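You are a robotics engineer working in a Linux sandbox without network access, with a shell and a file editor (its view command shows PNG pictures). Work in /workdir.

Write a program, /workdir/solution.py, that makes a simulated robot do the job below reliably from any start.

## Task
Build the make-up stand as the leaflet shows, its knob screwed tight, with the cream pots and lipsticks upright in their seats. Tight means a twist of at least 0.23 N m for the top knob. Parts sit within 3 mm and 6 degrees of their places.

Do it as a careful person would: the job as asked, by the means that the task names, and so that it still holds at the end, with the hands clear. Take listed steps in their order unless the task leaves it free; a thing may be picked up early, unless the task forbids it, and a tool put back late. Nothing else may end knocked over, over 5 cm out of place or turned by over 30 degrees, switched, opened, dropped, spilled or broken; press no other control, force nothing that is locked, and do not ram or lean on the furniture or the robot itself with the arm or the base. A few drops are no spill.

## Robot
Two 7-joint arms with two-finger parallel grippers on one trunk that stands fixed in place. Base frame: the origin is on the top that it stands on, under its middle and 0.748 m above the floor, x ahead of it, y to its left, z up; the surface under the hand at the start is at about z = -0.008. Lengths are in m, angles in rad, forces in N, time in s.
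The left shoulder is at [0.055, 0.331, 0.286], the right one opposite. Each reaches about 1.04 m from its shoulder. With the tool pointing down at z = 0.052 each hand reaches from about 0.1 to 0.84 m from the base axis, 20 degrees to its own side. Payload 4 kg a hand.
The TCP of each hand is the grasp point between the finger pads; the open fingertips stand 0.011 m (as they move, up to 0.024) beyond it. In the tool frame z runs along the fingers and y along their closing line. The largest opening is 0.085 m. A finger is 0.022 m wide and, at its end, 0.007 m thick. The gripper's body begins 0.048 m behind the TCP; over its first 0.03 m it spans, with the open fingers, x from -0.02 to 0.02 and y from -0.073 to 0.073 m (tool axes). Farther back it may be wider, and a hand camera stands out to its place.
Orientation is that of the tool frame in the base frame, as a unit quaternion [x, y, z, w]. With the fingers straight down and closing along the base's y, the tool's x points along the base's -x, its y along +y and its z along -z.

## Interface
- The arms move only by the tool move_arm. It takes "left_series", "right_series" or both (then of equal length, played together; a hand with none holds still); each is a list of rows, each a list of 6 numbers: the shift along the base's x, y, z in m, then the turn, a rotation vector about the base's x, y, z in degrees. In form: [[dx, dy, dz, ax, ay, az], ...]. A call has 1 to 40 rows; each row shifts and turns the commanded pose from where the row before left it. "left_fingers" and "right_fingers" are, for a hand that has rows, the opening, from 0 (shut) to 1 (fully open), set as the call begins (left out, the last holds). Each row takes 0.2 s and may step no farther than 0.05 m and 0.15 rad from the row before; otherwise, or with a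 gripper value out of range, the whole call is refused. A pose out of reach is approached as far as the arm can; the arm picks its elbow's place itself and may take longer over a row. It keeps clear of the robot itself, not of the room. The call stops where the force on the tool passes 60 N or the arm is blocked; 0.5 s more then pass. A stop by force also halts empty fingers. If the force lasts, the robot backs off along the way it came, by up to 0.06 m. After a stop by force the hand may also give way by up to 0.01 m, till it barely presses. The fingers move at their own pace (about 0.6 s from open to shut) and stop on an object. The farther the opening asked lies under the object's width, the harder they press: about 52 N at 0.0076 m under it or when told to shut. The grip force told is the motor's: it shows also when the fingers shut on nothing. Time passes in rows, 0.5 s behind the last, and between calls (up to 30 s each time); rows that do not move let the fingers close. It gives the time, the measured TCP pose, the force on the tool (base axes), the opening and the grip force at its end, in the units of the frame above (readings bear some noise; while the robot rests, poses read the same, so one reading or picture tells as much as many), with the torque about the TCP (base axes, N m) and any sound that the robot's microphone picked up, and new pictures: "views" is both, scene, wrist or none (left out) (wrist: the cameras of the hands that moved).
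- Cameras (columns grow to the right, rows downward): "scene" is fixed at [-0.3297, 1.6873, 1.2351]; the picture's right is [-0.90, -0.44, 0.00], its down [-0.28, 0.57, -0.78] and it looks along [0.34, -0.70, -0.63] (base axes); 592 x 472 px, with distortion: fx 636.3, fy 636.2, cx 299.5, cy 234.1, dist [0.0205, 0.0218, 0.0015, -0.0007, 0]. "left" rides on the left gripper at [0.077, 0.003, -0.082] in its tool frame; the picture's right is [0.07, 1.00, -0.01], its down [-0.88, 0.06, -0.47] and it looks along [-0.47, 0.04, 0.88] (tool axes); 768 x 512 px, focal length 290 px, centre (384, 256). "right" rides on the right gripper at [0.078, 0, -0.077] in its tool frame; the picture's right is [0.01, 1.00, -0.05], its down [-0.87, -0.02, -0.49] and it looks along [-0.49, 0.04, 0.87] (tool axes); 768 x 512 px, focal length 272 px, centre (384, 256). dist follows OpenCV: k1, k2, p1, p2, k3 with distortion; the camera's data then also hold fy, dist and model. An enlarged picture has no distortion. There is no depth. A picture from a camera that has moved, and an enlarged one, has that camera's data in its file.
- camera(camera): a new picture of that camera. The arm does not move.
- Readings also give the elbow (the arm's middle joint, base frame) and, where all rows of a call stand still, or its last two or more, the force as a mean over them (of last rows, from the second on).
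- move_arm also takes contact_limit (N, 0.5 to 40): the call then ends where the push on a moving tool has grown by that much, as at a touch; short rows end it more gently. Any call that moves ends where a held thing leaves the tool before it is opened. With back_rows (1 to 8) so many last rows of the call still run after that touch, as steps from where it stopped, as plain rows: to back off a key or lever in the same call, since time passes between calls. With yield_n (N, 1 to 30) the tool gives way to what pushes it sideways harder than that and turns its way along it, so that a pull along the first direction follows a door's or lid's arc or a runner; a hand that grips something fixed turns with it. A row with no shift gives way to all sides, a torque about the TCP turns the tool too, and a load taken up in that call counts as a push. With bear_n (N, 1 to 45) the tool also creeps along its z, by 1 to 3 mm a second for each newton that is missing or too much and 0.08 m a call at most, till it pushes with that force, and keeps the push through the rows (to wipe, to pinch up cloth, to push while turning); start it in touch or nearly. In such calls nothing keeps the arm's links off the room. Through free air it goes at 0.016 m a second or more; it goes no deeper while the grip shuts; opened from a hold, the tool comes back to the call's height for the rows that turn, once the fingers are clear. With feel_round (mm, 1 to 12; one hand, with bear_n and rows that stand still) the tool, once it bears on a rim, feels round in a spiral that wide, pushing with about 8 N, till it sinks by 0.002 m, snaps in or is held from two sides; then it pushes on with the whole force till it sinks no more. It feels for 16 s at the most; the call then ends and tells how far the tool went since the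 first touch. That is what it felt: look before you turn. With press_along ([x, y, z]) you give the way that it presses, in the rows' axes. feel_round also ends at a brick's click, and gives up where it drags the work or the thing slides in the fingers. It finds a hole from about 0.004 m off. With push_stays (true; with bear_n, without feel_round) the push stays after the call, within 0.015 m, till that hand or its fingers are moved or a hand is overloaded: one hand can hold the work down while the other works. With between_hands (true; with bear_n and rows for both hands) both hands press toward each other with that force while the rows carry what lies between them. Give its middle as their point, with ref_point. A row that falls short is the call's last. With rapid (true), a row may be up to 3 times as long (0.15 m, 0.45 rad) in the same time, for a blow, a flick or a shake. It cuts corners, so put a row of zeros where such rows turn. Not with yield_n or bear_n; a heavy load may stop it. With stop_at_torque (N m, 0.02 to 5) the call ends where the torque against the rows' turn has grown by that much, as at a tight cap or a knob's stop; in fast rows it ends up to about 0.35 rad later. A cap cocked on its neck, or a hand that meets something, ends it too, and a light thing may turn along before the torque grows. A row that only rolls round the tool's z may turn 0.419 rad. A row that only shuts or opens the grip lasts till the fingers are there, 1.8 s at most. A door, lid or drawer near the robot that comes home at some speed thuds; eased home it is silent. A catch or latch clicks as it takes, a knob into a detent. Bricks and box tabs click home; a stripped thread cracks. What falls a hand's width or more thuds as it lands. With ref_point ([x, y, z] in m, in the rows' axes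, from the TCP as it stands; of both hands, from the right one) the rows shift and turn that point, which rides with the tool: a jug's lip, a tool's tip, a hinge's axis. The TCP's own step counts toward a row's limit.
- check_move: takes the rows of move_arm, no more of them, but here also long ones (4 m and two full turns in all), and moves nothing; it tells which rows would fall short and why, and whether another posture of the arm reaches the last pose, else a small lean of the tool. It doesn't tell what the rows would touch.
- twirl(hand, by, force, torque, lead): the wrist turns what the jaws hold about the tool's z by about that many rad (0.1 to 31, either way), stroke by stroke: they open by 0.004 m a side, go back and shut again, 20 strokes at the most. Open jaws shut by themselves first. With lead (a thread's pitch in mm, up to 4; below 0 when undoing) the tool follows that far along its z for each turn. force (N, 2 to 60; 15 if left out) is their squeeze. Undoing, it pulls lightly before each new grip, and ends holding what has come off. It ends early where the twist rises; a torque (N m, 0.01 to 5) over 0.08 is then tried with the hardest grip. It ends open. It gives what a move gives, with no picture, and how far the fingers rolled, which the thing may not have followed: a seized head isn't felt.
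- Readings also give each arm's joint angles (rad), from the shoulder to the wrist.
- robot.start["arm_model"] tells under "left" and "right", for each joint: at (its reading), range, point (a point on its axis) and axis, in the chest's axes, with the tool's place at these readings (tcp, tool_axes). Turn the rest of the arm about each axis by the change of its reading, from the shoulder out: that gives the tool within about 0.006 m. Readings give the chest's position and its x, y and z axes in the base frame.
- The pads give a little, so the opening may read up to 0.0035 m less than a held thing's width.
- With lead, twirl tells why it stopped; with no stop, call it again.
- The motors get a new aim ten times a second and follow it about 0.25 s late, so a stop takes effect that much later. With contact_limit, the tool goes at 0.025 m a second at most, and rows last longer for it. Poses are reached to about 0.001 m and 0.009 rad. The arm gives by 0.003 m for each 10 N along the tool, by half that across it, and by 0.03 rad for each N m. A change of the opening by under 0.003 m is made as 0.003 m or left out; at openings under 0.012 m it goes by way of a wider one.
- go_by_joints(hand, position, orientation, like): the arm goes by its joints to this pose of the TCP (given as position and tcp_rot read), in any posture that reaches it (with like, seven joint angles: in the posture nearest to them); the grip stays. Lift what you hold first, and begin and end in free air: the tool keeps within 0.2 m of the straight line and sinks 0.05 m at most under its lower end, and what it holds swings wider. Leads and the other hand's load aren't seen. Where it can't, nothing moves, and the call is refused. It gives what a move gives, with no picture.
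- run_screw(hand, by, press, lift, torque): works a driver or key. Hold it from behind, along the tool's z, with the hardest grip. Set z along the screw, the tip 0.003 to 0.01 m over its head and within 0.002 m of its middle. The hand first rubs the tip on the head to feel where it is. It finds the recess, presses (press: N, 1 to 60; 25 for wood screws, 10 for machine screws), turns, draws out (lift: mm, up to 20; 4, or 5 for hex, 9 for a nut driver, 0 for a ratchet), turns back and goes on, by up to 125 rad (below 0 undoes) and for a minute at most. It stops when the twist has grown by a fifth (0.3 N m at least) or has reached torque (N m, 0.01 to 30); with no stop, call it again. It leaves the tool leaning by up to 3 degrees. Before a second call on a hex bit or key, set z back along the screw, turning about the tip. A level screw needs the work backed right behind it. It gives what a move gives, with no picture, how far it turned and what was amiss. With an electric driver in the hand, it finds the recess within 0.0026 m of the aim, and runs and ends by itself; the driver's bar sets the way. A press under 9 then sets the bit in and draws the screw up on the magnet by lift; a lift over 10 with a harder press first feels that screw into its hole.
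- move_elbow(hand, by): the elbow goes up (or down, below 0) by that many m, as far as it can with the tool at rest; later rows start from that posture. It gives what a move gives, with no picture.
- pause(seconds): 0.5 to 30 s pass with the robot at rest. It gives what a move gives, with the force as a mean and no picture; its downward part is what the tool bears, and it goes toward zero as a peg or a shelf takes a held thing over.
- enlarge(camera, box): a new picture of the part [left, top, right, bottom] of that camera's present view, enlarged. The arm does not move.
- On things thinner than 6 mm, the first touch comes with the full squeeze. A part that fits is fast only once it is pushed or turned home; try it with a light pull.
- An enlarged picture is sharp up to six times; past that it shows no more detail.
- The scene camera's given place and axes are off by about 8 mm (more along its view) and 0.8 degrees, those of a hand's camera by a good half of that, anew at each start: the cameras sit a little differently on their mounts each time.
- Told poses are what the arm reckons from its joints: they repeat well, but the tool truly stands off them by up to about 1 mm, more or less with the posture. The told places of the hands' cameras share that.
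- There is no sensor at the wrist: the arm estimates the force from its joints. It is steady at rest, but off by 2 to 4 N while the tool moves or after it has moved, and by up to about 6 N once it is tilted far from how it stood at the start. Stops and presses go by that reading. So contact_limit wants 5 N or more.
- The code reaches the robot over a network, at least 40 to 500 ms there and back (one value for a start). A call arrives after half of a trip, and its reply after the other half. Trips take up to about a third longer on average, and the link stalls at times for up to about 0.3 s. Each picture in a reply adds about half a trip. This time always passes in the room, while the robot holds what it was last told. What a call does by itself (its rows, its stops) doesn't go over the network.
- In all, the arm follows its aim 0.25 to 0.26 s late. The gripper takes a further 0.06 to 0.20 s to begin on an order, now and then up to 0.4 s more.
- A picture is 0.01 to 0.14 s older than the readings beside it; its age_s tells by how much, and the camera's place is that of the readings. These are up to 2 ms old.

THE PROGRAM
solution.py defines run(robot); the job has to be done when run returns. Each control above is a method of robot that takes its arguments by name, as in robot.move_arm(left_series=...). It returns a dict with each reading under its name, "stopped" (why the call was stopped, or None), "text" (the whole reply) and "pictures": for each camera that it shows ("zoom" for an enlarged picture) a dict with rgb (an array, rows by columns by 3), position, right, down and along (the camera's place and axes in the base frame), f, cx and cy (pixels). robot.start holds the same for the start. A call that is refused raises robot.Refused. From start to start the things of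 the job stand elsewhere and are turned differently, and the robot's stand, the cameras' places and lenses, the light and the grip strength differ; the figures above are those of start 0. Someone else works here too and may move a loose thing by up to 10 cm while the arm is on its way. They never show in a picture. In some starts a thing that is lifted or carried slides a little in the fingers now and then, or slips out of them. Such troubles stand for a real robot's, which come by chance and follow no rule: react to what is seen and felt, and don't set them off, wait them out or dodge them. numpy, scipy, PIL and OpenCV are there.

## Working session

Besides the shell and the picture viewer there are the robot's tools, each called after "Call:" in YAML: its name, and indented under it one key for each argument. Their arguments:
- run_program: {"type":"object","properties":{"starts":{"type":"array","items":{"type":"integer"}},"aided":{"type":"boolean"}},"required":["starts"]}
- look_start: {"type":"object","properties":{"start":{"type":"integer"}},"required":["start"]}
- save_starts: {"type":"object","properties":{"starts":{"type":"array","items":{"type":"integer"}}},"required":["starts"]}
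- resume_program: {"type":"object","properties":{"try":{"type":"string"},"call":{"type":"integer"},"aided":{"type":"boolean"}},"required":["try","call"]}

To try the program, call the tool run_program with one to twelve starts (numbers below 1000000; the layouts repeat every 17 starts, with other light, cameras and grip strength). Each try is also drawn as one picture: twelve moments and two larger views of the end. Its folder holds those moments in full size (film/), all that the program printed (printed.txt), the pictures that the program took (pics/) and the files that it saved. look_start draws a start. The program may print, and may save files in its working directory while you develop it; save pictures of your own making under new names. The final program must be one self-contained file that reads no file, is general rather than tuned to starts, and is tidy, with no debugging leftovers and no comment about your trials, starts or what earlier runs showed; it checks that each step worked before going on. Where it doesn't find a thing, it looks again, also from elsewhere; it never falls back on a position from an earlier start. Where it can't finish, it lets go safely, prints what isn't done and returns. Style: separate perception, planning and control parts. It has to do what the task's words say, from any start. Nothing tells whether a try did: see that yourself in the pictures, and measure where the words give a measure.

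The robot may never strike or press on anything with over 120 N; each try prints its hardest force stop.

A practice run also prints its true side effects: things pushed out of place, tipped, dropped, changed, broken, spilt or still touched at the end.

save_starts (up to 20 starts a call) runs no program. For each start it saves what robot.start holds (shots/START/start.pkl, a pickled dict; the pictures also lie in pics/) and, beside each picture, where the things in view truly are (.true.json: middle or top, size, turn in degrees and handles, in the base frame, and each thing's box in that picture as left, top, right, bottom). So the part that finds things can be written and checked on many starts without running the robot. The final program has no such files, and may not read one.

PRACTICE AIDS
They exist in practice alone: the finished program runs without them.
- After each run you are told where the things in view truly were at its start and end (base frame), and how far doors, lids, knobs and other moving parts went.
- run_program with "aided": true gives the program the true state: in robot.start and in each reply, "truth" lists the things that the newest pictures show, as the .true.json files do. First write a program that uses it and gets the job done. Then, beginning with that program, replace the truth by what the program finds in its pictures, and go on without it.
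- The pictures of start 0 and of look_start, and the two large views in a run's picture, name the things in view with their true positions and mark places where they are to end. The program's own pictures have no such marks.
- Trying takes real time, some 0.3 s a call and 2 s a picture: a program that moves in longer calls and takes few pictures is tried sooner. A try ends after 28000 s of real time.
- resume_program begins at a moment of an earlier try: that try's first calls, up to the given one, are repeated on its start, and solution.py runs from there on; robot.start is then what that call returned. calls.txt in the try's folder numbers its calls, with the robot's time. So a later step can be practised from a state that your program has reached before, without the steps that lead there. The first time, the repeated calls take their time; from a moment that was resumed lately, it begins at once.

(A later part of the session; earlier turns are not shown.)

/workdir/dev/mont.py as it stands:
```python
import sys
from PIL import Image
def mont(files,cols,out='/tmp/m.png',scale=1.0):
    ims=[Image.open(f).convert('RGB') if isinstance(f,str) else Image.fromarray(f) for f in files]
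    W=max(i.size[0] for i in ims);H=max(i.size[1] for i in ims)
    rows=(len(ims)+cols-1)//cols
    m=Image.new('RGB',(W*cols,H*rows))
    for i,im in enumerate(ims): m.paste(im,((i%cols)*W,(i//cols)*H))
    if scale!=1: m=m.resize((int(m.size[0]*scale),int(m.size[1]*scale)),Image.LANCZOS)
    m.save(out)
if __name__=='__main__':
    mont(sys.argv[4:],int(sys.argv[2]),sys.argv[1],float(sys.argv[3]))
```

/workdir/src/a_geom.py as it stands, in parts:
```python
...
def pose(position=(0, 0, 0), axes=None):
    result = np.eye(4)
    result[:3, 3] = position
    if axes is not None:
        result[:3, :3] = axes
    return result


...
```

View /tmp/m0.png

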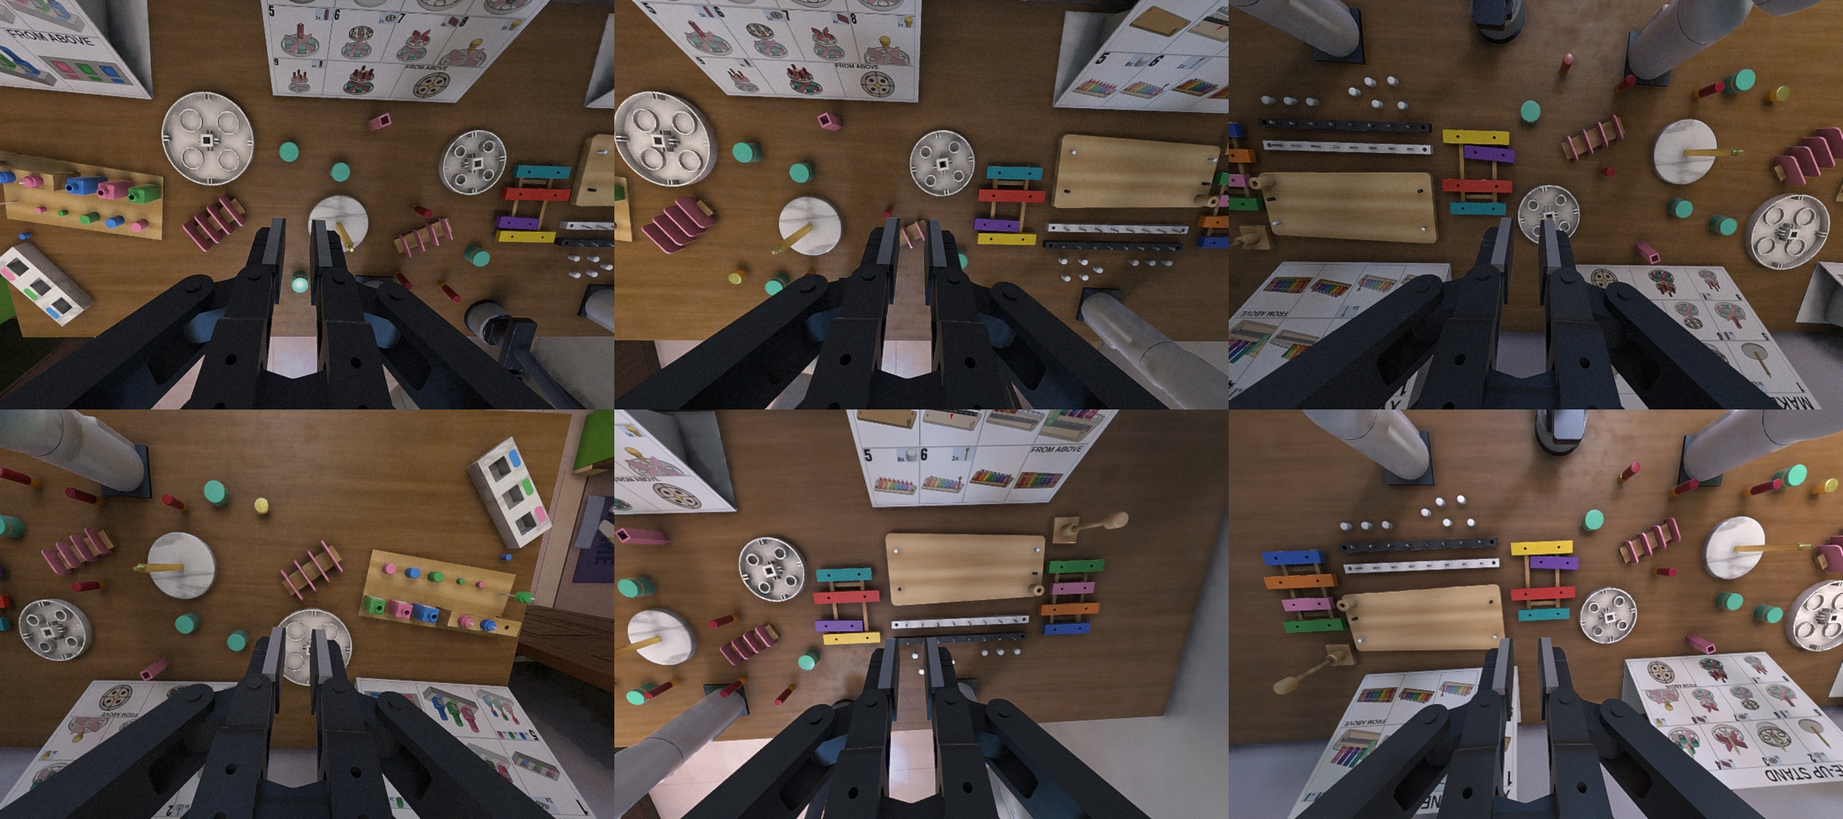

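Call:
run_program:
  starts: [1,2,3,4,5,6,7,8]
  aided: true

```text
start 1: the program ran to its end; ended at 104 s after 35 calls; force stops 0; side effects: none; picture: runs/006_start1/film.png
truly, at the start (base frame, m): stand foot middle [0.324, -0.04, 0.089], turned 172.0 degrees; large tier middle [0.457, 0.283, 0.015], turned -98.0 degrees; small tier middle [0.384, -0.31, 0.015], turned -88.0 degrees; square sleeve middle [0.214, 0.009, 0.039], turned 72.0 degrees; long divider middle [0.28, 0.222, 0.027], turned -4.0 degrees; long divider middle [0.286, 0.299, 0.027], turned -4.0 degrees; long divider middle [0.244, -0.286, 0.027], turned -178.0 degrees; long divider middle [0.241, -0.324, 0.027], turned 1.0 degrees; short divider middle [0.243, -0.248, 0.023], turned 1.0 degrees; short divider middle [0.283, 0.26, 0.023], turned 175.0 degrees; short divider middle [0.288, 0.337, 0.023], turned -5.0 degrees; short divider middle [0.245, -0.363, 0.023], turned 1.0 degrees; cream pot middle [0.329, 0.139, 0.02], turned -175.0 degrees; lipstick middle [0.455, -0.141, 0.038], turned 8.0 degrees; cream pot middle [0.111, 0.136, 0.02], turned -75.0 degrees; lipstick middle [0.163, -0.12, 0.038], turned 126.0 degrees
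truly, at the end (base frame, m): stand foot middle [0.324, -0.04, 0.089], turned 172.0 degrees; large tier middle [0.457, 0.283, 0.015], turned -98.0 degrees; small tier middle [0.384, -0.31, 0.015], turned -88.0 degrees; square sleeve middle [0.214, 0.009, 0.039], turned 72.0 degrees; long divider middle [0.28, 0.222, 0.027], turned -4.0 degrees; long divider middle [0.286, 0.299, 0.027], turned -4.0 degrees; long divider middle [0.244, -0.286, 0.027], turned -178.0 degrees; long divider middle [0.241, -0.324, 0.027], turned 1.0 degrees; short divider middle [0.243, -0.248, 0.023], turned 1.0 degrees; short divider middle [0.283, 0.26, 0.023], turned 175.0 degrees; short divider middle [0.288, 0.337, 0.023], turned -5.0 degrees; short divider middle [0.245, -0.363, 0.023], turned 1.0 degrees; cream pot middle [0.329, 0.139, 0.02], turned -175.0 degrees; lipstick middle [0.455, -0.141, 0.038], turned 8.0 degrees; cream pot middle [0.111, 0.136, 0.02], turned -75.0 degrees; lipstick middle [0.163, -0.12, 0.038], turned 126.0 degrees
left 15.5 5.92 [0.  0.1 0. ] [-0.522  1.056 -3.967] [-0.917  0.479  0.     0.769  0.233  2.044 -2.133] [ 0.023 -0.003  0.052  0.002 -0.024 -0.005  0.019] None
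right 29.7 7.43 [ 0.2 -0.3 -0.4] [ 1.982 -3.17  -0.261] [-0.918  0.479  0.     0.768  0.233  2.045 -2.132] [ 0.038 -0.003  0.093  0.003 -0.045 -0.008  0.027] None
left 38.6 4.79 [-0.5 -0.3  0.3] [-2.243  3.17   1.721] [-0.744  0.037  0.002  1.366 -0.177  1.545  0.733] [-0.085  0.005 -0.091 -0.006  0.006  0.005 -0.007] None
left 43.1 1.87 [ 0.  -0.2 -0.1] [-1.46   1.188 -4.225] [ 0.463 -0.046  0.002  1.447  0.116  1.505 -0.454] [-0.165  0.004 -0.15  -0.004 -0.013 -0.002  0.016] None
left 52.4 36.78 [ 0.8  0.1 -0.1] [4.228 3.039 1.461] [ 0.618  0.299  0.001  1.044 -0.166  2.009  2.47 ] [-0.037  0.008 -0.059 -0.009  0.016  0.003 -0.018] None
left 66.6 7.13 [-0.5  0.6  0.2] [0.    1.056 0.   ] [-0.917  0.479  0.     0.769  0.233  2.044 -2.133] [ 0.023  0.001  0.056 -0.003 -0.024 -0.     0.019] None
right 75.8 5.12 [-0.4 -0.4  0. ] [ 4.225  3.17  -1.46 ] [-0.745  0.037  0.002  1.365 -0.177  1.545  0.735] [-0.065  0.007 -0.068 -0.007  0.004  0.007 -0.005] None
right 80.2 2.24 [-0.4  0.1  0.2] [ 2.243  1.188 -1.721] [ 0.461 -0.047  0.003  1.448  0.115  1.505 -0.453] [-0.115  0.005 -0.108 -0.005 -0.007  0.001  0.006] None
right 89.6 4.67 [ 0.4 -0.2 -0.2] [ 3.704 -5.153 -2.504] [ 0.617  0.299  0.001  1.044 -0.166  2.009  2.47 ] [-0.034 -0.002 -0.053  0.003  0.014 -0.009 -0.014] None
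right 103.8 7.66 [0.4 0.4 0.2] [-3.181 -3.17   6.468] [-0.918  0.479  0.     0.768  0.233  2.045 -2.132] [ 0.042 -0.006  0.091  0.01  -0.041 -0.013  0.029] None

start 2: the program ran to its end; ended at 102 s after 35 calls; force stops 0; side effects: none; picture: runs/006_start2/film.png
truly, at the start (base frame, m): stand foot middle [0.227, 0.114, 0.086], turned 70.0 degrees; large tier middle [0.445, 0.51, 0.015], turned -99.0 degrees; small tier middle [0.464, -0.076, 0.015], turned -77.0 degrees; square sleeve middle [0.314, 0.281, 0.039], turned -38.0 degrees; long divider middle [0.213, 0.577, 0.027], turned -3.0 degrees; long divider middle [0.211, 0.54, 0.027], turned -3.0 degrees; long divider middle [0.209, 0.502, 0.027], turned -3.0 degrees; long divider middle [0.207, 0.465, 0.027], turned -3.0 degrees; short divider middle [0.294, -0.039, 0.023], turned -29.0 degrees; short divider middle [0.276, -0.072, 0.023], turned -29.0 degrees; short divider middle [0.258, -0.105, 0.023], turned -29.0 degrees; short divider middle [0.24, -0.138, 0.023], turned -29.0 degrees; cream pot middle [0.303, 0.351, 0.019], turned -108.0 degrees; lipstick middle [0.502, 0.129, 0.037], turned -131.0 degrees; cream pot middle [0.16, 0.398, 0.019], turned 91.0 degrees; lipstick middle [0.398, 0.178, 0.037], turned 149.0 degrees
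truly, at the end (base frame, m): stand foot middle [0.227, 0.114, 0.086], turned 70.0 degrees; large tier middle [0.445, 0.51, 0.015], turned -99.0 degrees; small tier middle [0.464, -0.076, 0.015], turned -77.0 degrees; square sleeve middle [0.314, 0.281, 0.039], turned -38.0 degrees; long divider middle [0.213, 0.577, 0.027], turned -3.0 degrees; long divider middle [0.211, 0.54, 0.027], turned -3.0 degrees; long divider middle [0.209, 0.502, 0.027], turned -3.0 degrees; long divider middle [0.207, 0.465, 0.027], turned -3.0 degrees; short divider middle [0.294, -0.039, 0.023], turned -29.0 degrees; short divider middle [0.276, -0.072, 0.023], turned -29.0 degrees; short divider middle [0.258, -0.105, 0.023], turned -29.0 degrees; short divider middle [0.24, -0.138, 0.023], turned -29.0 degrees; cream pot middle [0.303, 0.351, 0.019], turned -108.0 degrees; lipstick middle [0.502, 0.129, 0.037], turned -131.0 degrees; cream pot middle [0.16, 0.398, 0.019], turned 91.0 degrees; lipstick middle [0.398, 0.178, 0.037], turned 149.0 degrees
left 4.0 1.05 [-0.4  0.4 -0.6] [-1.461  1.056  4.228] [-0.917  0.48   0.     0.768  0.233  2.045 -2.133] [ 0.02   0.     0.047  0.    -0.02  -0.001  0.012] None
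right 17.6 40.57 [ 0.1 -0.1  0.3] [ 4.225 -1.188  1.46 ] [-0.917  0.479  0.     0.768  0.233  2.045 -2.133] [ 0.037 -0.001  0.091 -0.    -0.043 -0.003  0.032] None
left 26.7 5.92 [ 0.1  0.1 -0.1] [-4.228 -1.056  1.461] [-0.745  0.037  0.002  1.365 -0.177  1.545  0.734] [-0.067  0.003 -0.068 -0.002 -0.001  0.001 -0.004] None
left 32.5 2.31 [ 0.  -0.2  0.4] [-0.522  3.17   3.964] [ 0.461 -0.046  0.003  1.448  0.115  1.505 -0.453] [-0.185  0.006 -0.172 -0.008 -0.012  0.003  0.01 ] None
left 43.1 4.92 [ 0.2 -0.6 -0.2] [ 0.261 -5.153  1.982] [ 0.617  0.299  0.001  1.044 -0.166  2.009  2.471] [-0.046  0.001 -0.08   0.     0.023 -0.007 -0.024] None
left 58.5 7.41 [ 0.8 -0.3 -0.3] [-0.522  3.039 -3.967] [-0.917  0.48   0.     0.768  0.233  2.045 -2.133] [ 0.034  0.     0.072  0.002 -0.027 -0.003  0.025] None
right 69.1 4.99 [ 0.  -0.6  0.3] [3.964 1.188 0.522] [-0.745  0.037  0.002  1.366 -0.177  1.545  0.734] [-0.091  0.007 -0.095 -0.008  0.002  0.005 -0.001] None
right 74.8 2.39 [ 0.   0.4 -0.1] [-1.721  5.153 -2.243] [ 0.462 -0.046  0.003  1.448  0.116  1.505 -0.454] [-0.139  0.008 -0.132 -0.01  -0.008  0.005  0.007] None
right 85.5 4.70 [ 0.3 -0.2 -0.5] [-2.506  1.056 -3.706] [ 0.618  0.299  0.001  1.043 -0.166  2.009  2.47 ] [-0.025  0.003 -0.039 -0.001  0.011 -0.002 -0.013] None
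right 100.9 7.19 [-0.1  0.3 -0.3] [ 3.442 -1.188 -4.486] [-0.917  0.479  0.     0.768  0.233  2.045 -2.133] [ 0.037 -0.001  0.091 -0.    -0.045 -0.003  0.025] None

start 3: the program ran to its end; ended at 100 s after 35 calls; force stops 0; side effects: none; picture: runs/006_start3/film.png
truly, at the start (base frame, m): stand foot middle [0.264, 0.111, 0.081], turned -16.0 degrees; large tier middle [0.489, 0.365, 0.008], turned -94.0 degrees; small tier middle [0.453, -0.255, 0.008], turned 160.0 degrees; square sleeve middle [0.25, -0.072, 0.032], turned -90.0 degrees; long divider middle [0.264, 0.36, 0.019], turned 15.0 degrees; long divider middle [0.274, 0.322, 0.019], turned 15.0 degrees; long divider middle [0.284, 0.285, 0.019], turned 15.0 degrees; long divider middle [0.293, 0.247, 0.019], turned 15.0 degrees; short divider middle [0.25, -0.156, 0.015], turned 18.0 degrees; short divider middle [0.253, -0.196, 0.015], turned 18.0 degrees; short divider middle [0.274, -0.23, 0.015], turned 18.0 degrees; short divider middle [0.286, -0.267, 0.015], turned 18.0 degrees; cream pot middle [0.468, 0.176, 0.012], turned -96.0 degrees; lipstick middle [0.35, -0.036, 0.03], turned -159.0 degrees; cream pot middle [0.154, 0.305, 0.012], turned -91.0 degrees; lipstick middle [0.409, 0.011, 0.03], turned -59.0 degrees
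truly, at the end (base frame, m): stand foot middle [0.264, 0.111, 0.081], turned -16.0 degrees; large tier middle [0.489, 0.365, 0.008], turned -94.0 degrees; small tier middle [0.453, -0.255, 0.008], turned 160.0 degrees; square sleeve middle [0.25, -0.072, 0.032], turned -90.0 degrees; long divider middle [0.264, 0.36, 0.019], turned 15.0 degrees; long divider middle [0.274, 0.322, 0.019], turned 15.0 degrees; long divider middle [0.284, 0.285, 0.019], turned 15.0 degrees; long divider middle [0.293, 0.247, 0.019], turned 15.0 degrees; short divider middle [0.25, -0.156, 0.015], turned 18.0 degrees; short divider middle [0.253, -0.196, 0.015], turned 18.0 degrees; short divider middle [0.274, -0.23, 0.015], turned 18.0 degrees; short divider middle [0.286, -0.267, 0.015], turned 18.0 degrees; cream pot middle [0.468, 0.176, 0.012], turned -96.0 degrees; lipstick middle [0.35, -0.036, 0.03], turned -159.0 degrees; cream pot middle [0.154, 0.305, 0.012], turned -91.0 degrees; lipstick middle [0.409, 0.011, 0.03], turned -59.0 degrees
left 5.0 1.55 [-0.4  0.8 -0.2] [0.261 1.056 1.984] [-0.918  0.479  0.     0.77   0.233  2.043 -2.133] [ 0.035  0.001  0.082 -0.002 -0.036 -0.003  0.025] None
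right 18.7 40.36 [-0.1 -0.4 -0.1] [0.    1.056 0.   ] [-0.917  0.479  0.     0.769  0.233  2.043 -2.133] [ 0.034 -0.001  0.077  0.001 -0.032 -0.003  0.023] None
left 27.8 5.81 [-0.7  0.  -0.5] [ 1.984 -1.056  0.261] [-0.745  0.037  0.002  1.367 -0.177  1.544  0.734] [-0.042 -0.002 -0.044  0.001  0.001 -0.003 -0.001] None
left 33.0 2.38 [ 0.  -0.4 -0.2] [-2.243  5.153  1.721] [ 0.462 -0.046  0.003  1.449  0.115  1.504 -0.454] [-0.158  0.008 -0.148 -0.011 -0.01   0.006  0.007] None
left 43.2 4.84 [0.3 0.1 0.3] [ 1.982 -1.188 -0.261] [ 0.618  0.299  0.001  1.046 -0.166  2.007  2.47 ] [-0.033  0.001 -0.055 -0.004  0.014 -0.002 -0.016] None
left 58.1 7.71 [0.3 0.1 0. ] [-0.261  1.056 -1.984] [-0.918  0.479  0.     0.77   0.233  2.043 -2.133] [ 0.04  -0.001  0.087 -0.    -0.036 -0.003  0.028] None
right 68.2 4.87 [ 0.1 -0.4  0. ] [ 2.504  3.17  -3.703] [-0.744  0.037  0.002  1.367 -0.177  1.544  0.734] [-0.022  0.003 -0.025 -0.006  0.004  0.006 -0.006] None
right 73.7 2.28 [ 0.  -0.4  0.4] [-2.506 -1.056  3.706] [ 0.462 -0.046  0.002  1.449  0.115  1.504 -0.453] [-0.181  0.004 -0.17  -0.007 -0.005  0.     0.013] None
right 83.8 4.70 [-0.3  0.2  0.4] [-1.984  1.056  0.261] [ 0.618  0.299  0.001  1.045 -0.166  2.008  2.47 ] [-0.054  0.005 -0.088 -0.005  0.023 -0.001 -0.027] None
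right 98.9 7.61 [-0.6 -0.3  0.6] [ 1.982 -1.188 -0.261] [-0.917  0.479  0.     0.769  0.233  2.043 -2.133] [ 0.02  -0.001  0.056 -0.003 -0.027  0.001  0.018] None

start 4: the program ran to its end; ended at 108 s after 35 calls; force stops 0; side effects: none; picture: runs/006_start4/film.png
truly, at the start (base frame, m): stand foot middle [0.311, -0.014, 0.08], turned -73.0 degrees; large tier middle [0.47, 0.3, 0.013], turned -97.0 degrees; small tier middle [0.536, -0.294, 0.013], turned -65.0 degrees; square sleeve middle [0.515, -0.132, 0.035], turned -7.0 degrees; long divider middle [0.38, -0.343, 0.023], turned 159.0 degrees; long divider middle [0.299, 0.284, 0.023], turned -9.0 degrees; long divider middle [0.287, 0.25, 0.023], turned -10.0 degrees; long divider middle [0.305, 0.32, 0.023], turned 171.0 degrees; short divider middle [0.404, -0.276, 0.02], turned -20.0 degrees; short divider middle [0.392, -0.309, 0.02], turned -20.0 degrees; short divider middle [0.289, 0.214, 0.02], turned -8.0 degrees; short divider middle [0.359, -0.373, 0.02], turned -21.0 degrees; cream pot middle [0.18, 0.079, 0.017], turned -48.0 degrees; lipstick middle [0.126, 0.127, 0.033], turned 157.0 degrees; cream pot middle [0.499, -0.067, 0.017], turned -179.0 degrees; lipstick middle [0.229, -0.199, 0.033], turned 141.0 degrees
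truly, at the end (base frame, m): stand foot middle [0.311, -0.014, 0.08], turned -73.0 degrees; large tier middle [0.47, 0.3, 0.013], turned -97.0 degrees; small tier middle [0.536, -0.294, 0.013], turned -65.0 degrees; square sleeve middle [0.515, -0.132, 0.035], turned -7.0 degrees; long divider middle [0.38, -0.343, 0.023], turned 159.0 degrees; long divider middle [0.299, 0.284, 0.023], turned -9.0 degrees; long divider middle [0.287, 0.25, 0.023], turned -10.0 degrees; long divider middle [0.305, 0.32, 0.023], turned 171.0 degrees; short divider middle [0.404, -0.276, 0.02], turned -20.0 degrees; short divider middle [0.392, -0.309, 0.02], turned -20.0 degrees; short divider middle [0.289, 0.214, 0.02], turned -8.0 degrees; short divider middle [0.359, -0.373, 0.02], turned -21.0 degrees; cream pot middle [0.18, 0.079, 0.017], turned -48.0 degrees; lipstick middle [0.126, 0.127, 0.033], turned 157.0 degrees; cream pot middle [0.499, -0.067, 0.017], turned -179.0 degrees; lipstick middle [0.229, -0.199, 0.033], turned 141.0 degrees
left 15.6 6.23 [-0.1 -0.1  0. ] [-4.225 -1.188 -1.46 ] [-0.918  0.48   0.     0.768  0.233  2.044 -2.132] [ 0.035 -0.002  0.079  0.    -0.038 -0.002  0.025] None
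right 29.8 44.32 [ 0.1 -0.3  0.2] [ 3.967  3.039 -0.522] [-0.917  0.479  0.     0.769  0.233  2.044 -2.133] [ 0.034  0.003  0.084 -0.006 -0.038  0.003  0.026] None
left 38.8 5.64 [0.3 0.1 0. ] [-6.208  5.153  1.199] [-0.745  0.037  0.002  1.366 -0.177  1.545  0.734] [-0.053  0.007 -0.058 -0.008  0.004  0.007 -0.008] None
left 43.7 2.52 [-0.2 -0.2 -0.3] [1.46  5.153 4.226] [ 0.462 -0.046  0.002  1.448  0.115  1.505 -0.453] [-0.13   0.008 -0.122 -0.008 -0.005  0.006  0.003] None
left 53.8 4.82 [ 0.5 -0.1  0. ] [4.228 3.039 1.461] [ 0.617  0.299  0.001  1.044 -0.166  2.008  2.471] [-0.036  0.006 -0.06  -0.007  0.016  0.003 -0.019] None
left 68.4 7.84 [ 0.4 -0.5  0. ] [-2.245  1.056 -1.722] [-0.918  0.48   0.     0.768  0.233  2.044 -2.132] [ 0.03  -0.002  0.065  0.002 -0.031 -0.004  0.02 ] None
right 78.1 4.70 [ 0.  -0.3 -0.2] [ 2.504  1.188 -3.703] [-0.744  0.037  0.002  1.365 -0.177  1.545  0.733] [-0.026  0.003 -0.025 -0.002  0.001  0.003 -0.003] None
right 83.0 2.17 [-0.4  0.1  0.5] [-0.522  3.17   3.964] [ 0.462 -0.045  0.002  1.447  0.116  1.505 -0.454] [-0.129  0.005 -0.119 -0.007 -0.01   0.005  0.012] None
right 92.9 4.69 [-0.2 -0.2  0. ] [ 1.721 -1.188 -2.243] [ 0.618  0.299  0.001  1.043 -0.166  2.009  2.47 ] [-0.039 -0.001 -0.06   0.002  0.014 -0.007 -0.018] None
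right 107.5 7.54 [-0.1 -0.6  0.3] [ 2.245 -0.928  1.723] [-0.917  0.479  0.     0.769  0.233  2.044 -2.133] [ 0.022  0.001  0.054 -0.005 -0.025 -0.     0.021] None

start 5: the program ran to its end; ended at 94 s after 35 calls; force stops 0; side effects: none; picture: runs/006_start5/film.png
truly, at the start (base frame, m): stand foot middle [0.373, 0.157, 0.076], turned -152.0 degrees; large tier middle [0.477, 0.443, 0.007], turned -76.0 degrees; small tier middle [0.456, -0.109, 0.007], turned 178.0 degrees; square sleeve middle [0.162, -0.147, 0.03], turned 87.0 degrees; long divider middle [0.289, 0.497, 0.018], turned -12.0 degrees; long divider middle [0.313, -0.121, 0.018], turned 1.0 degrees; long divider middle [0.273, 0.426, 0.018], turned -15.0 degrees; long divider middle [0.312, -0.193, 0.018], turned 1.0 degrees; short divider middle [0.313, -0.085, 0.014], turned -1.0 degrees; short divider middle [0.312, -0.157, 0.014], turned 179.0 degrees; short divider middle [0.276, 0.462, 0.014], turned 165.0 degrees; short divider middle [0.259, 0.392, 0.014], turned -15.0 degrees; cream pot middle [0.225, -0.004, 0.011], turned -87.0 degrees; lipstick middle [0.21, -0.05, 0.028], turned 83.0 degrees; cream pot middle [0.194, 0.199, 0.011], turned -106.0 degrees; lipstick middle [0.115, -0.104, 0.028], turned 99.0 degrees
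truly, at the end (base frame, m): stand foot middle [0.373, 0.157, 0.076], turned -152.0 degrees; large tier middle [0.477, 0.443, 0.007], turned -76.0 degrees; small tier middle [0.456, -0.109, 0.007], turned 178.0 degrees; square sleeve middle [0.162, -0.147, 0.03], turned 87.0 degrees; long divider middle [0.289, 0.497, 0.018], turned -12.0 degrees; long divider middle [0.313, -0.121, 0.018], turned 1.0 degrees; long divider middle [0.273, 0.426, 0.018], turned -15.0 degrees; long divider middle [0.312, -0.193, 0.018], turned 1.0 degrees; short divider middle [0.313, -0.085, 0.014], turned -1.0 degrees; short divider middle [0.312, -0.157, 0.014], turned 179.0 degrees; short divider middle [0.276, 0.462, 0.014], turned 165.0 degrees; short divider middle [0.259, 0.392, 0.014], turned -15.0 degrees; cream pot middle [0.225, -0.004, 0.011], turned -87.0 degrees; lipstick middle [0.21, -0.05, 0.028], turned 83.0 degrees; cream pot middle [0.194, 0.199, 0.011], turned -106.0 degrees; lipstick middle [0.115, -0.104, 0.028], turned 99.0 degrees
left 4.1 1.23 [-0.3  0.5 -0.4] [-4.225 -3.17  -1.46 ] [-0.918  0.479  0.     0.77   0.233  2.043 -2.133] [ 0.021 -0.001  0.052 -0.002 -0.027 -0.003  0.019] None
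right 18.0 5.98 [ 0.2  0.  -0.1] [0.    5.022 0.   ] [-0.918  0.479  0.     0.769  0.233  2.044 -2.133] [ 0.03   0.003  0.059 -0.003 -0.022  0.     0.018] None
left 26.9 4.08 [ 0.1 -0.2  0.2] [-4.49  -1.056  3.445] [-0.745  0.037  0.002  1.366 -0.177  1.545  0.734] [-0.089  0.005 -0.095 -0.005  0.001  0.001 -0.008] None
left 31.5 1.93 [ 0.  -0.4  0.3] [-0.261 -3.039  1.983] [ 0.462 -0.046  0.003  1.448  0.115  1.504 -0.453] [-0.171  0.002 -0.164 -0.005 -0.005 -0.001  0.004] None
left 41.0 40.08 [ 0.2 -0.2 -0.3] [-0.261  1.056 -1.984] [ 0.618  0.299  0.001  1.045 -0.166  2.008  2.47 ] [-0.046  0.003 -0.073 -0.003  0.018 -0.003 -0.018] None
left 55.3 7.01 [ 0.2  0.1 -0.2] [ 1.984  1.056 -0.261] [-0.918  0.479  0.     0.77   0.233  2.043 -2.133] [ 0.035 -0.003  0.075  0.001 -0.029 -0.004  0.023] None
right 64.7 5.02 [0.3 0.4 0. ] [-5.952  0.928 -0.784] [-0.745  0.037  0.002  1.366 -0.177  1.545  0.734] [-0.072  0.    -0.081  0.001  0.009 -0.006 -0.008] None
right 69.4 2.42 [-0.1  0.4  0.1] [-1.721  3.17  -2.243] [ 0.462 -0.046  0.003  1.448  0.115  1.504 -0.453] [-0.141  0.006 -0.136 -0.006 -0.003  0.002  0.001] None
right 78.9 4.82 [ 0.3 -0.2 -0.4] [ 1.462 -0.928 -4.229] [ 0.618  0.299  0.001  1.044 -0.166  2.008  2.47 ] [-0.03  -0.001 -0.043  0.001  0.009 -0.004 -0.013] None
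right 93.2 7.68 [-0.3 -0.1  0.2] [ 4.747 -1.188  5.424] [-0.918  0.479  0.     0.769  0.233  2.044 -2.133] [ 0.023  0.001  0.059 -0.005 -0.031  0.002  0.026] None

start 6: the program ran to its end; ended at 72 s after 35 calls; force stops 0; side effects: none; picture: runs/006_start6/film.png
truly, at the start (base frame, m): stand foot middle [0.313, -0.161, 0.077], turned 120.0 degrees; large tier middle [0.69, -0.314, 0.009], turned -52.0 degrees; small tier middle [0.278, 0.145, 0.009], turned -128.0 degrees; square sleeve middle [0.327, -0.37, 0.031], turned 80.0 degrees; long divider middle [0.097, 0.058, 0.02], turned 46.0 degrees; long divider middle [0.124, 0.034, 0.02], turned 48.0 degrees; long divider middle [0.153, 0.014, 0.02], turned 47.0 degrees; long divider middle [0.431, -0.355, 0.02], turned 9.0 degrees; short divider middle [0.171, -0.02, 0.016], turned 47.0 degrees; short divider middle [0.441, -0.389, 0.016], turned 8.0 degrees; short divider middle [0.446, -0.425, 0.016], turned 8.0 degrees; short divider middle [0.448, -0.461, 0.016], turned 10.0 degrees; cream pot middle [0.517, -0.194, 0.013], turned -176.0 degrees; lipstick middle [0.194, -0.21, 0.03], turned 110.0 degrees; cream pot middle [0.356, -0.009, 0.013], turned 158.0 degrees; lipstick middle [0.526, -0.133, 0.03], turned -29.0 degrees
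truly, at the end (base frame, m): stand foot middle [0.313, -0.161, 0.077], turned 120.0 degrees; large tier middle [0.69, -0.314, 0.009], turned -52.0 degrees; small tier middle [0.278, 0.145, 0.009], turned -128.0 degrees; square sleeve middle [0.327, -0.37, 0.031], turned 80.0 degrees; long divider middle [0.097, 0.058, 0.02], turned 46.0 degrees; long divider middle [0.124, 0.034, 0.02], turned 48.0 degrees; long divider middle [0.153, 0.014, 0.02], turned 47.0 degrees; long divider middle [0.431, -0.355, 0.02], turned 9.0 degrees; short divider middle [0.171, -0.02, 0.016], turned 47.0 degrees; short divider middle [0.441, -0.389, 0.016], turned 8.0 degrees; short divider middle [0.446, -0.425, 0.016], turned 8.0 degrees; short divider middle [0.448, -0.461, 0.016], turned 10.0 degrees; cream pot middle [0.517, -0.194, 0.013], turned -176.0 degrees; lipstick middle [0.194, -0.21, 0.03], turned 110.0 degrees; cream pot middle [0.356, -0.009, 0.013], turned 158.0 degrees; lipstick middle [0.526, -0.133, 0.03], turned -29.0 degrees
left 8.4 3.26 [ 238.1 -477.    -4.5] [ 353.885 -182.501 2544.229] [-0.917  0.48   0.     0.768  0.233  2.044 -2.133] [ 1.182 -0.068  0.072  0.089 -0.195 -0.163  2.526] stopped (left hand): the arm was blocked (hand on something outside); the commanded pose is now the measured one
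right 11.2 1.66 [-0.2 -0.5  0. ] [0.261 1.056 1.984] [-0.917  0.479  0.     0.769  0.233  2.044 -2.133] [ 0.022 -0.001  0.054 -0.001 -0.024 -0.002  0.018] None
left 12.9 0.92 [ 115.7 -279.6    8. ] [  39.915   72.062 -567.175] [-0.744  0.038  0.002  1.365 -0.177  1.545  0.734] [ 0.826  0.159 -0.007 -0.227  0.109  0.094 -0.259] stopped (left hand): the arm was blocked (hand on something outside); the commanded pose is now the measured one
left 16.9 1.72 [ 0.3 -0.2  0.5] [ 0.261 -3.039 -1.983] [ 0.461 -0.046  0.003  1.448  0.115  1.504 -0.453] [-0.14   0.001 -0.13  -0.003 -0.007 -0.003  0.01 ] None
left 26.6 6.28 [-0.1 -0.8 -0.1] [ 2.245 -0.928  1.723] [ 0.617  0.299  0.001  1.044 -0.166  2.009  2.471] [-0.048  0.005 -0.081 -0.006  0.021 -0.002 -0.026] None
left 33.4 39.49 [ 168.9 -448.3   -3. ] [ 471.934  -33.383 2089.053] [-0.917  0.48   0.     0.768  0.233  2.044 -2.133] [ 1.018 -0.122 -0.033  0.185 -0.259 -0.028  2.992] stopped (left hand): the arm was blocked (forearm on something outside); the commanded pose is now the measured one
right 42.8 5.47 [ 0.   0.  -0.4] [1.721 3.17  2.243] [-0.744  0.037  0.002  1.366 -0.177  1.545  0.733] [-0.076  0.007 -0.081 -0.006  0.006  0.003 -0.003] None
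right 47.7 2.83 [0.  0.6 0. ] [ 2.243  3.17  -1.721] [ 0.462 -0.046  0.002  1.448  0.115  1.504 -0.454] [-0.162  0.006 -0.152 -0.008 -0.01   0.002  0.009] None
right 57.3 5.72 [-0.4  0.2  0.1] [ 1.984  1.056 -0.261] [ 0.617  0.299  0.001  1.043 -0.166  2.009  2.47 ] [-0.029  0.001 -0.045 -0.001  0.009 -0.002 -0.013] None
right 71.6 8.56 [ 0.  -0.6 -0.3] [ 5.946 -1.188 -0.783] [-0.917  0.479  0.     0.769  0.233  2.044 -2.133] [ 0.022  0.003  0.058 -0.006 -0.029  0.002  0.019] None

start 7: the program ran to its end; ended at 94 s after 35 calls; force stops 0; side effects: none; picture: runs/006_start7/film.png
truly, at the start (base frame, m): stand foot middle [0.433, 0.1, 0.079], turned -73.0 degrees; large tier middle [0.52, 0.312, 0.01], turned -108.0 degrees; small tier middle [0.46, -0.275, 0.01], turned -100.0 degrees; square sleeve middle [0.527, 0.031, 0.033], turned -161.0 degrees; long divider middle [0.254, 0.254, 0.021], turned 9.0 degrees; long divider middle [0.269, 0.22, 0.021], turned 10.0 degrees; long divider middle [0.265, 0.183, 0.021], turned 9.0 degrees; long divider middle [0.27, 0.147, 0.021], turned 9.0 degrees; short divider middle [0.308, -0.179, 0.017], turned -16.0 degrees; short divider middle [0.298, -0.214, 0.017], turned -16.0 degrees; short divider middle [0.281, -0.247, 0.017], turned -14.0 degrees; short divider middle [0.279, -0.284, 0.017], turned -16.0 degrees; cream pot middle [0.444, -0.05, 0.014], turned 159.0 degrees; lipstick middle [0.26, -0.078, 0.031], turned 60.0 degrees; cream pot middle [0.49, -0.157, 0.014], turned -57.0 degrees; lipstick middle [0.209, -0.047, 0.031], turned -112.0 degrees
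truly, at the end (base frame, m): stand foot middle [0.433, 0.1, 0.079], turned -73.0 degrees; large tier middle [0.52, 0.312, 0.01], turned -108.0 degrees; small tier middle [0.46, -0.275, 0.01], turned -100.0 degrees; square sleeve middle [0.527, 0.031, 0.033], turned -161.0 degrees; long divider middle [0.254, 0.254, 0.021], turned 9.0 degrees; long divider middle [0.269, 0.22, 0.021], turned 10.0 degrees; long divider middle [0.265, 0.183, 0.021], turned 9.0 degrees; long divider middle [0.27, 0.147, 0.021], turned 9.0 degrees; short divider middle [0.308, -0.179, 0.017], turned -16.0 degrees; short divider middle [0.298, -0.214, 0.017], turned -16.0 degrees; short divider middle [0.281, -0.247, 0.017], turned -14.0 degrees; short divider middle [0.279, -0.284, 0.017], turned -16.0 degrees; cream pot middle [0.444, -0.05, 0.014], turned 159.0 degrees; lipstick middle [0.26, -0.078, 0.031], turned 60.0 degrees; cream pot middle [0.49, -0.157, 0.014], turned -57.0 degrees; lipstick middle [0.209, -0.047, 0.031], turned -112.0 degrees
left 5.1 1.57 [-0.4  0.4 -0.7] [ 3.706  1.056 -2.506] [-0.917  0.479  0.     0.768  0.233  2.044 -2.133] [ 0.027 -0.004  0.058  0.01  -0.024 -0.011  0.019] None
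right 18.7 5.88 [ 0.6 -0.3 -0.4] [2.506 1.056 3.706] [-0.918  0.479  0.001  0.768  0.233  2.044 -2.133] [ 0.038  0.001  0.081 -0.    -0.036 -0.002  0.026] None
left 27.6 4.12 [-0.1 -0.3 -0.6] [-4.225  3.17   1.46 ] [-0.744  0.038  0.002  1.365 -0.177  1.545  0.733] [-0.026  0.002 -0.028 -0.004  0.002  0.005 -0.003] None
left 32.1 1.79 [-0.2  0.3 -0.1] [ 4.228 -3.039 -1.461] [ 0.462 -0.045  0.002  1.447  0.115  1.504 -0.453] [-0.16   0.    -0.152 -0.    -0.003 -0.003  0.006] None
left 41.7 40.17 [ 0.2 -0.2 -0.1] [ 2.504 -5.153  3.704] [ 0.618  0.3    0.001  1.043 -0.166  2.009  2.47 ] [-0.054  0.    -0.088 -0.001  0.025 -0.007 -0.03 ] None
left 55.9 7.12 [-0.1  0.1  0.1] [-0.    -5.153  0.   ] [-0.917  0.479  0.     0.768  0.233  2.044 -2.133] [ 0.02  -0.004  0.052  0.005 -0.027 -0.007  0.016] None
right 65.2 4.83 [ 0.5 -0.3 -0.1] [3.703 1.188 2.504] [-0.745  0.037  0.002  1.366 -0.177  1.545  0.734] [-0.091  0.007 -0.096 -0.008  0.004  0.003 -0.004] None
right 69.6 2.35 [-0.1  0.   0.2] [-0.261  1.188  1.982] [ 0.462 -0.046  0.003  1.448  0.115  1.504 -0.454] [-0.15   0.004 -0.139 -0.006 -0.01   0.002  0.014] None
right 79.2 4.66 [-0.5  0.  -0.1] [ 0.261 -3.17   1.982] [ 0.617  0.299  0.001  1.044 -0.166  2.008  2.47 ] [-0.029 -0.002 -0.052  0.003  0.014 -0.006 -0.013] None
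right 93.4 7.43 [0.3 0.2 0.2] [ 0.522 -1.188  3.964] [-0.918  0.479  0.001  0.768  0.233  2.044 -2.133] [ 0.021 -0.001  0.044 -0.    -0.022 -0.002  0.018] None

start 8: the program ran to its end; ended at 93 s after 35 calls; force stops 0; side effects: none; picture: runs/006_start8/film.png
truly, at the start (base frame, m): stand foot middle [0.412, 0.388, 0.073], turned 119.0 degrees; large tier middle [0.527, 0.75, 0.008], turned -86.0 degrees; small tier middle [0.454, 0.146, 0.008], turned -120.0 degrees; square sleeve middle [0.358, 0.521, 0.029], turned 101.0 degrees; long divider middle [0.279, 0.837, 0.018], turned 33.0 degrees; long divider middle [0.297, 0.808, 0.018], turned 33.0 degrees; long divider middle [0.316, 0.78, 0.018], turned 33.0 degrees; long divider middle [0.334, 0.751, 0.018], turned 33.0 degrees; short divider middle [0.175, 0.226, 0.014], turned 27.0 degrees; short divider middle [0.19, 0.196, 0.014], turned 27.0 degrees; short divider middle [0.206, 0.165, 0.014], turned 27.0 degrees; short divider middle [0.221, 0.135, 0.014], turned 27.0 degrees; cream pot middle [0.183, 0.527, 0.012], turned -38.0 degrees; lipstick middle [0.154, 0.409, 0.028], turned 19.0 degrees; cream pot middle [0.261, 0.322, 0.012], turned -106.0 degrees; lipstick middle [0.21, 0.477, 0.028], turned -4.0 degrees
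truly, at the end (base frame, m): stand foot middle [0.412, 0.388, 0.073], turned 119.0 degrees; large tier middle [0.527, 0.75, 0.008], turned -86.0 degrees; small tier middle [0.454, 0.146, 0.008], turned -120.0 degrees; square sleeve middle [0.358, 0.521, 0.029], turned 101.0 degrees; long divider middle [0.279, 0.837, 0.018], turned 33.0 degrees; long divider middle [0.297, 0.808, 0.018], turned 33.0 degrees; long divider middle [0.316, 0.78, 0.018], turned 33.0 degrees; long divider middle [0.334, 0.751, 0.018], turned 33.0 degrees; short divider middle [0.175, 0.226, 0.014], turned 27.0 degrees; short divider middle [0.19, 0.196, 0.014], turned 27.0 degrees; short divider middle [0.206, 0.165, 0.014], turned 27.0 degrees; short divider middle [0.221, 0.135, 0.014], turned 27.0 degrees; cream pot middle [0.183, 0.527, 0.012], turned -38.0 degrees; lipstick middle [0.154, 0.409, 0.028], turned 19.0 degrees; cream pot middle [0.261, 0.322, 0.012], turned -106.0 degrees; lipstick middle [0.21, 0.477, 0.028], turned -4.0 degrees
left 4.1 1.15 [ 0.1  0.5 -0.4] [-0.261 -1.188 -1.982] [-0.917  0.479  0.     0.767  0.233  2.045 -2.132] [ 0.03  -0.003  0.068  0.006 -0.031 -0.008  0.02 ] None
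right 17.7 5.96 [-0.2 -0.1  0.1] [2.245 1.056 1.722] [-0.918  0.479  0.001  0.768  0.233  2.045 -2.132] [ 0.023 -0.001  0.05  -0.    -0.022 -0.003  0.017] None
left 26.7 36.89 [ 0.3 -0.2 -0.7] [ 1.984 -1.056  0.261] [-0.744  0.037  0.002  1.364 -0.177  1.546  0.734] [-0.083  0.001 -0.091  0.003  0.006 -0.005 -0.006] None
left 31.3 2.34 [ 0.2 -0.6 -0.2] [-0.522  5.153  3.965] [ 0.462 -0.046  0.002  1.447  0.115  1.505 -0.453] [-0.123  0.008 -0.114 -0.007 -0.007  0.003  0.004] None
left 40.8 4.88 [0.2 0.4 0.1] [ 1.983  5.022 -0.261] [ 0.618  0.299  0.001  1.043 -0.166  2.009  2.47 ] [-0.053  0.006 -0.08  -0.005  0.018 -0.    -0.021] None
left 55.1 7.56 [ 0.1  0.  -0.3] [-1.721 -1.188  2.243] [-0.917  0.479  0.     0.767  0.233  2.045 -2.132] [ 0.023 -0.001  0.058  0.001 -0.027 -0.003  0.015] None
right 64.4 4.70 [-0.4  0.   0. ] [-0.261  3.17   1.982] [-0.745  0.037  0.002  1.365 -0.177  1.546  0.734] [-0.054  0.003 -0.06  -0.004  0.006  0.002 -0.004] None
right 69.0 2.38 [ 0.2  0.2 -0.2] [-0.522 -1.056  3.967] [ 0.462 -0.046  0.003  1.447  0.116  1.506 -0.454] [-0.144  0.004 -0.137 -0.002 -0.008 -0.003  0.012] None
right 78.6 5.21 [0.1 0.3 0.1] [ 0.522 -1.188  3.964] [ 0.618  0.299  0.001  1.043 -0.166  2.009  2.47 ] [-0.032  0.001 -0.052 -0.001  0.014 -0.004 -0.011] None
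right 92.9 7.01 [ 0.1  0.2 -0.2] [ 4.225 -1.188  1.46 ] [-0.918  0.479  0.001  0.768  0.233  2.045 -2.132] [ 0.026  0.001  0.06  -0.    -0.031 -0.003  0.022] None
```

```bash
cd /workdir; P=runs/006_start6/pics; python3 dev/mont.py /tmp/m0.png 3 0.75 $(ls $P/*left.png | head -5) $P/000_right.png
```

```text
(no output)
```

View /tmp/m0.png

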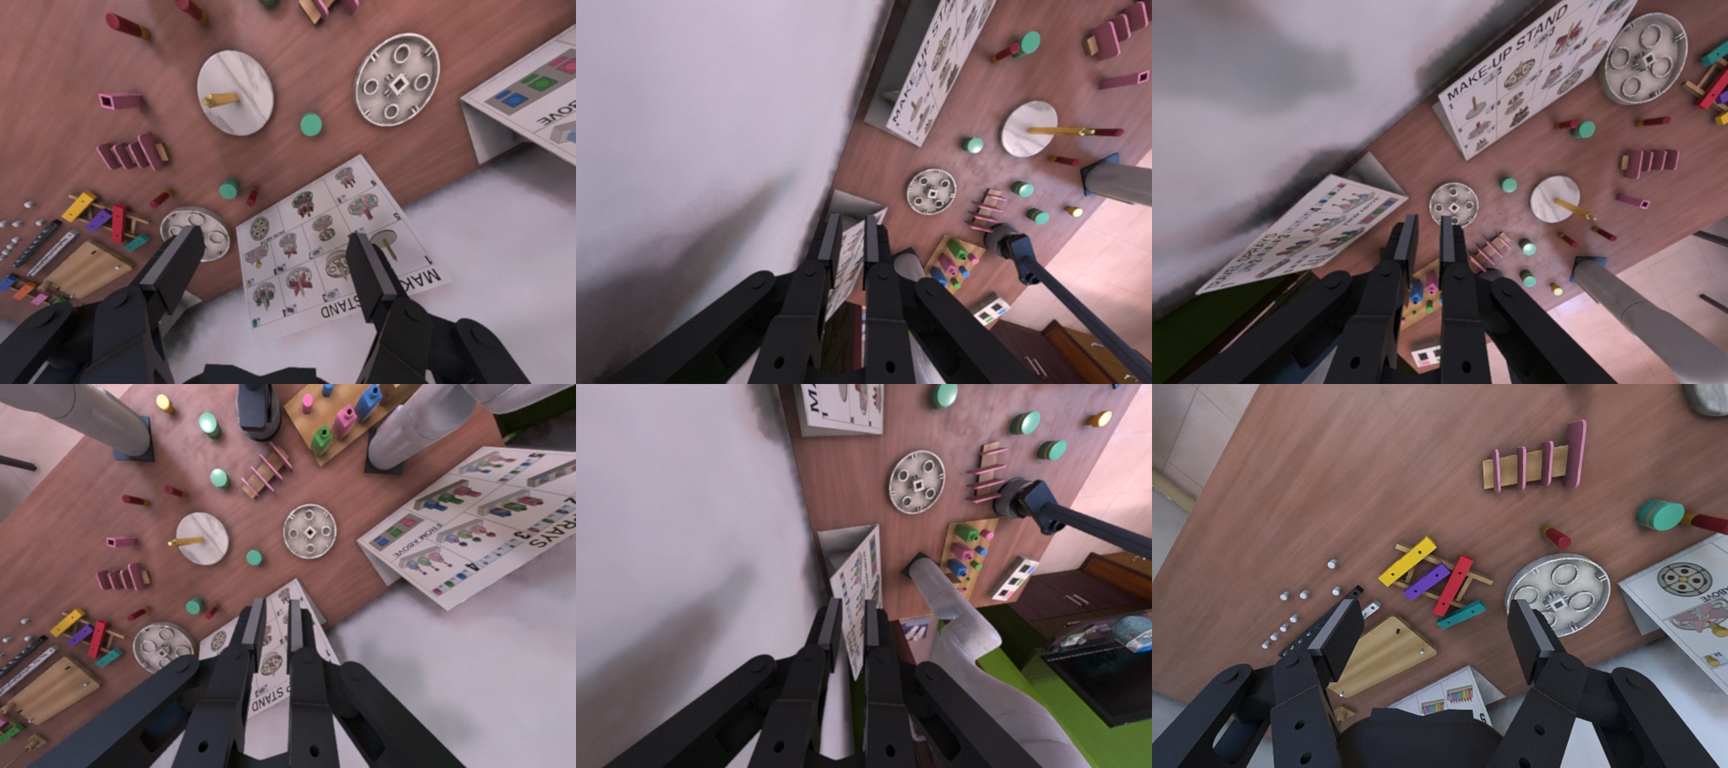

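```bash
cd /workdir
cat > dev/data.py <<'EOF'
import json,glob,os,numpy as np
from PIL import Image
def load(f):
    d={k:(np.array(v) if isinstance(v,list) else v) for k,v in json.load(open(f[:-4]+'.json')).items()}
    d['rgb']=np.array(Image.open(f).convert('RGB')); d['file']=f
    return d
def pics(run,pat='*'):
    return [load(f) for f in sorted(glob.glob(f'{run}/pics/{pat}.png'),key=lambda f:int(os.path.basename(f).split('_')[0]))]
def truth(s):
    return json.load(open(f'/workdir/shots/{s%17}/pics/000_scene.true.json'))['things']
def proj(p,X):
    d=np.asarray(X)-p['position']; z=d@p['along']
    return np.stack([p['cx']+p['f']*(d@p['right'])/z,p['cy']+p['f']*(d@p['down'])/z],-1)
EOF
python3 - <<'EOF'
import sys; sys.path.insert(0,'dev')
from data import *; from mont import mont
import cv2
ims=[]
for s in list(range(17))+[17,34,18,33,50]:
    a=[load(f'shots/{s}/pics/000_{h}.png')['rgb'] for h in ('left','right')]
    im=np.hstack(a).copy(); cv2.putText(im,str(s),(700,480),0,3,(255,255,0),6); ims.append(im)
mont(ims,3,'/tmp/m0.png',0.36)
EOF
```

```text
(no output)
```

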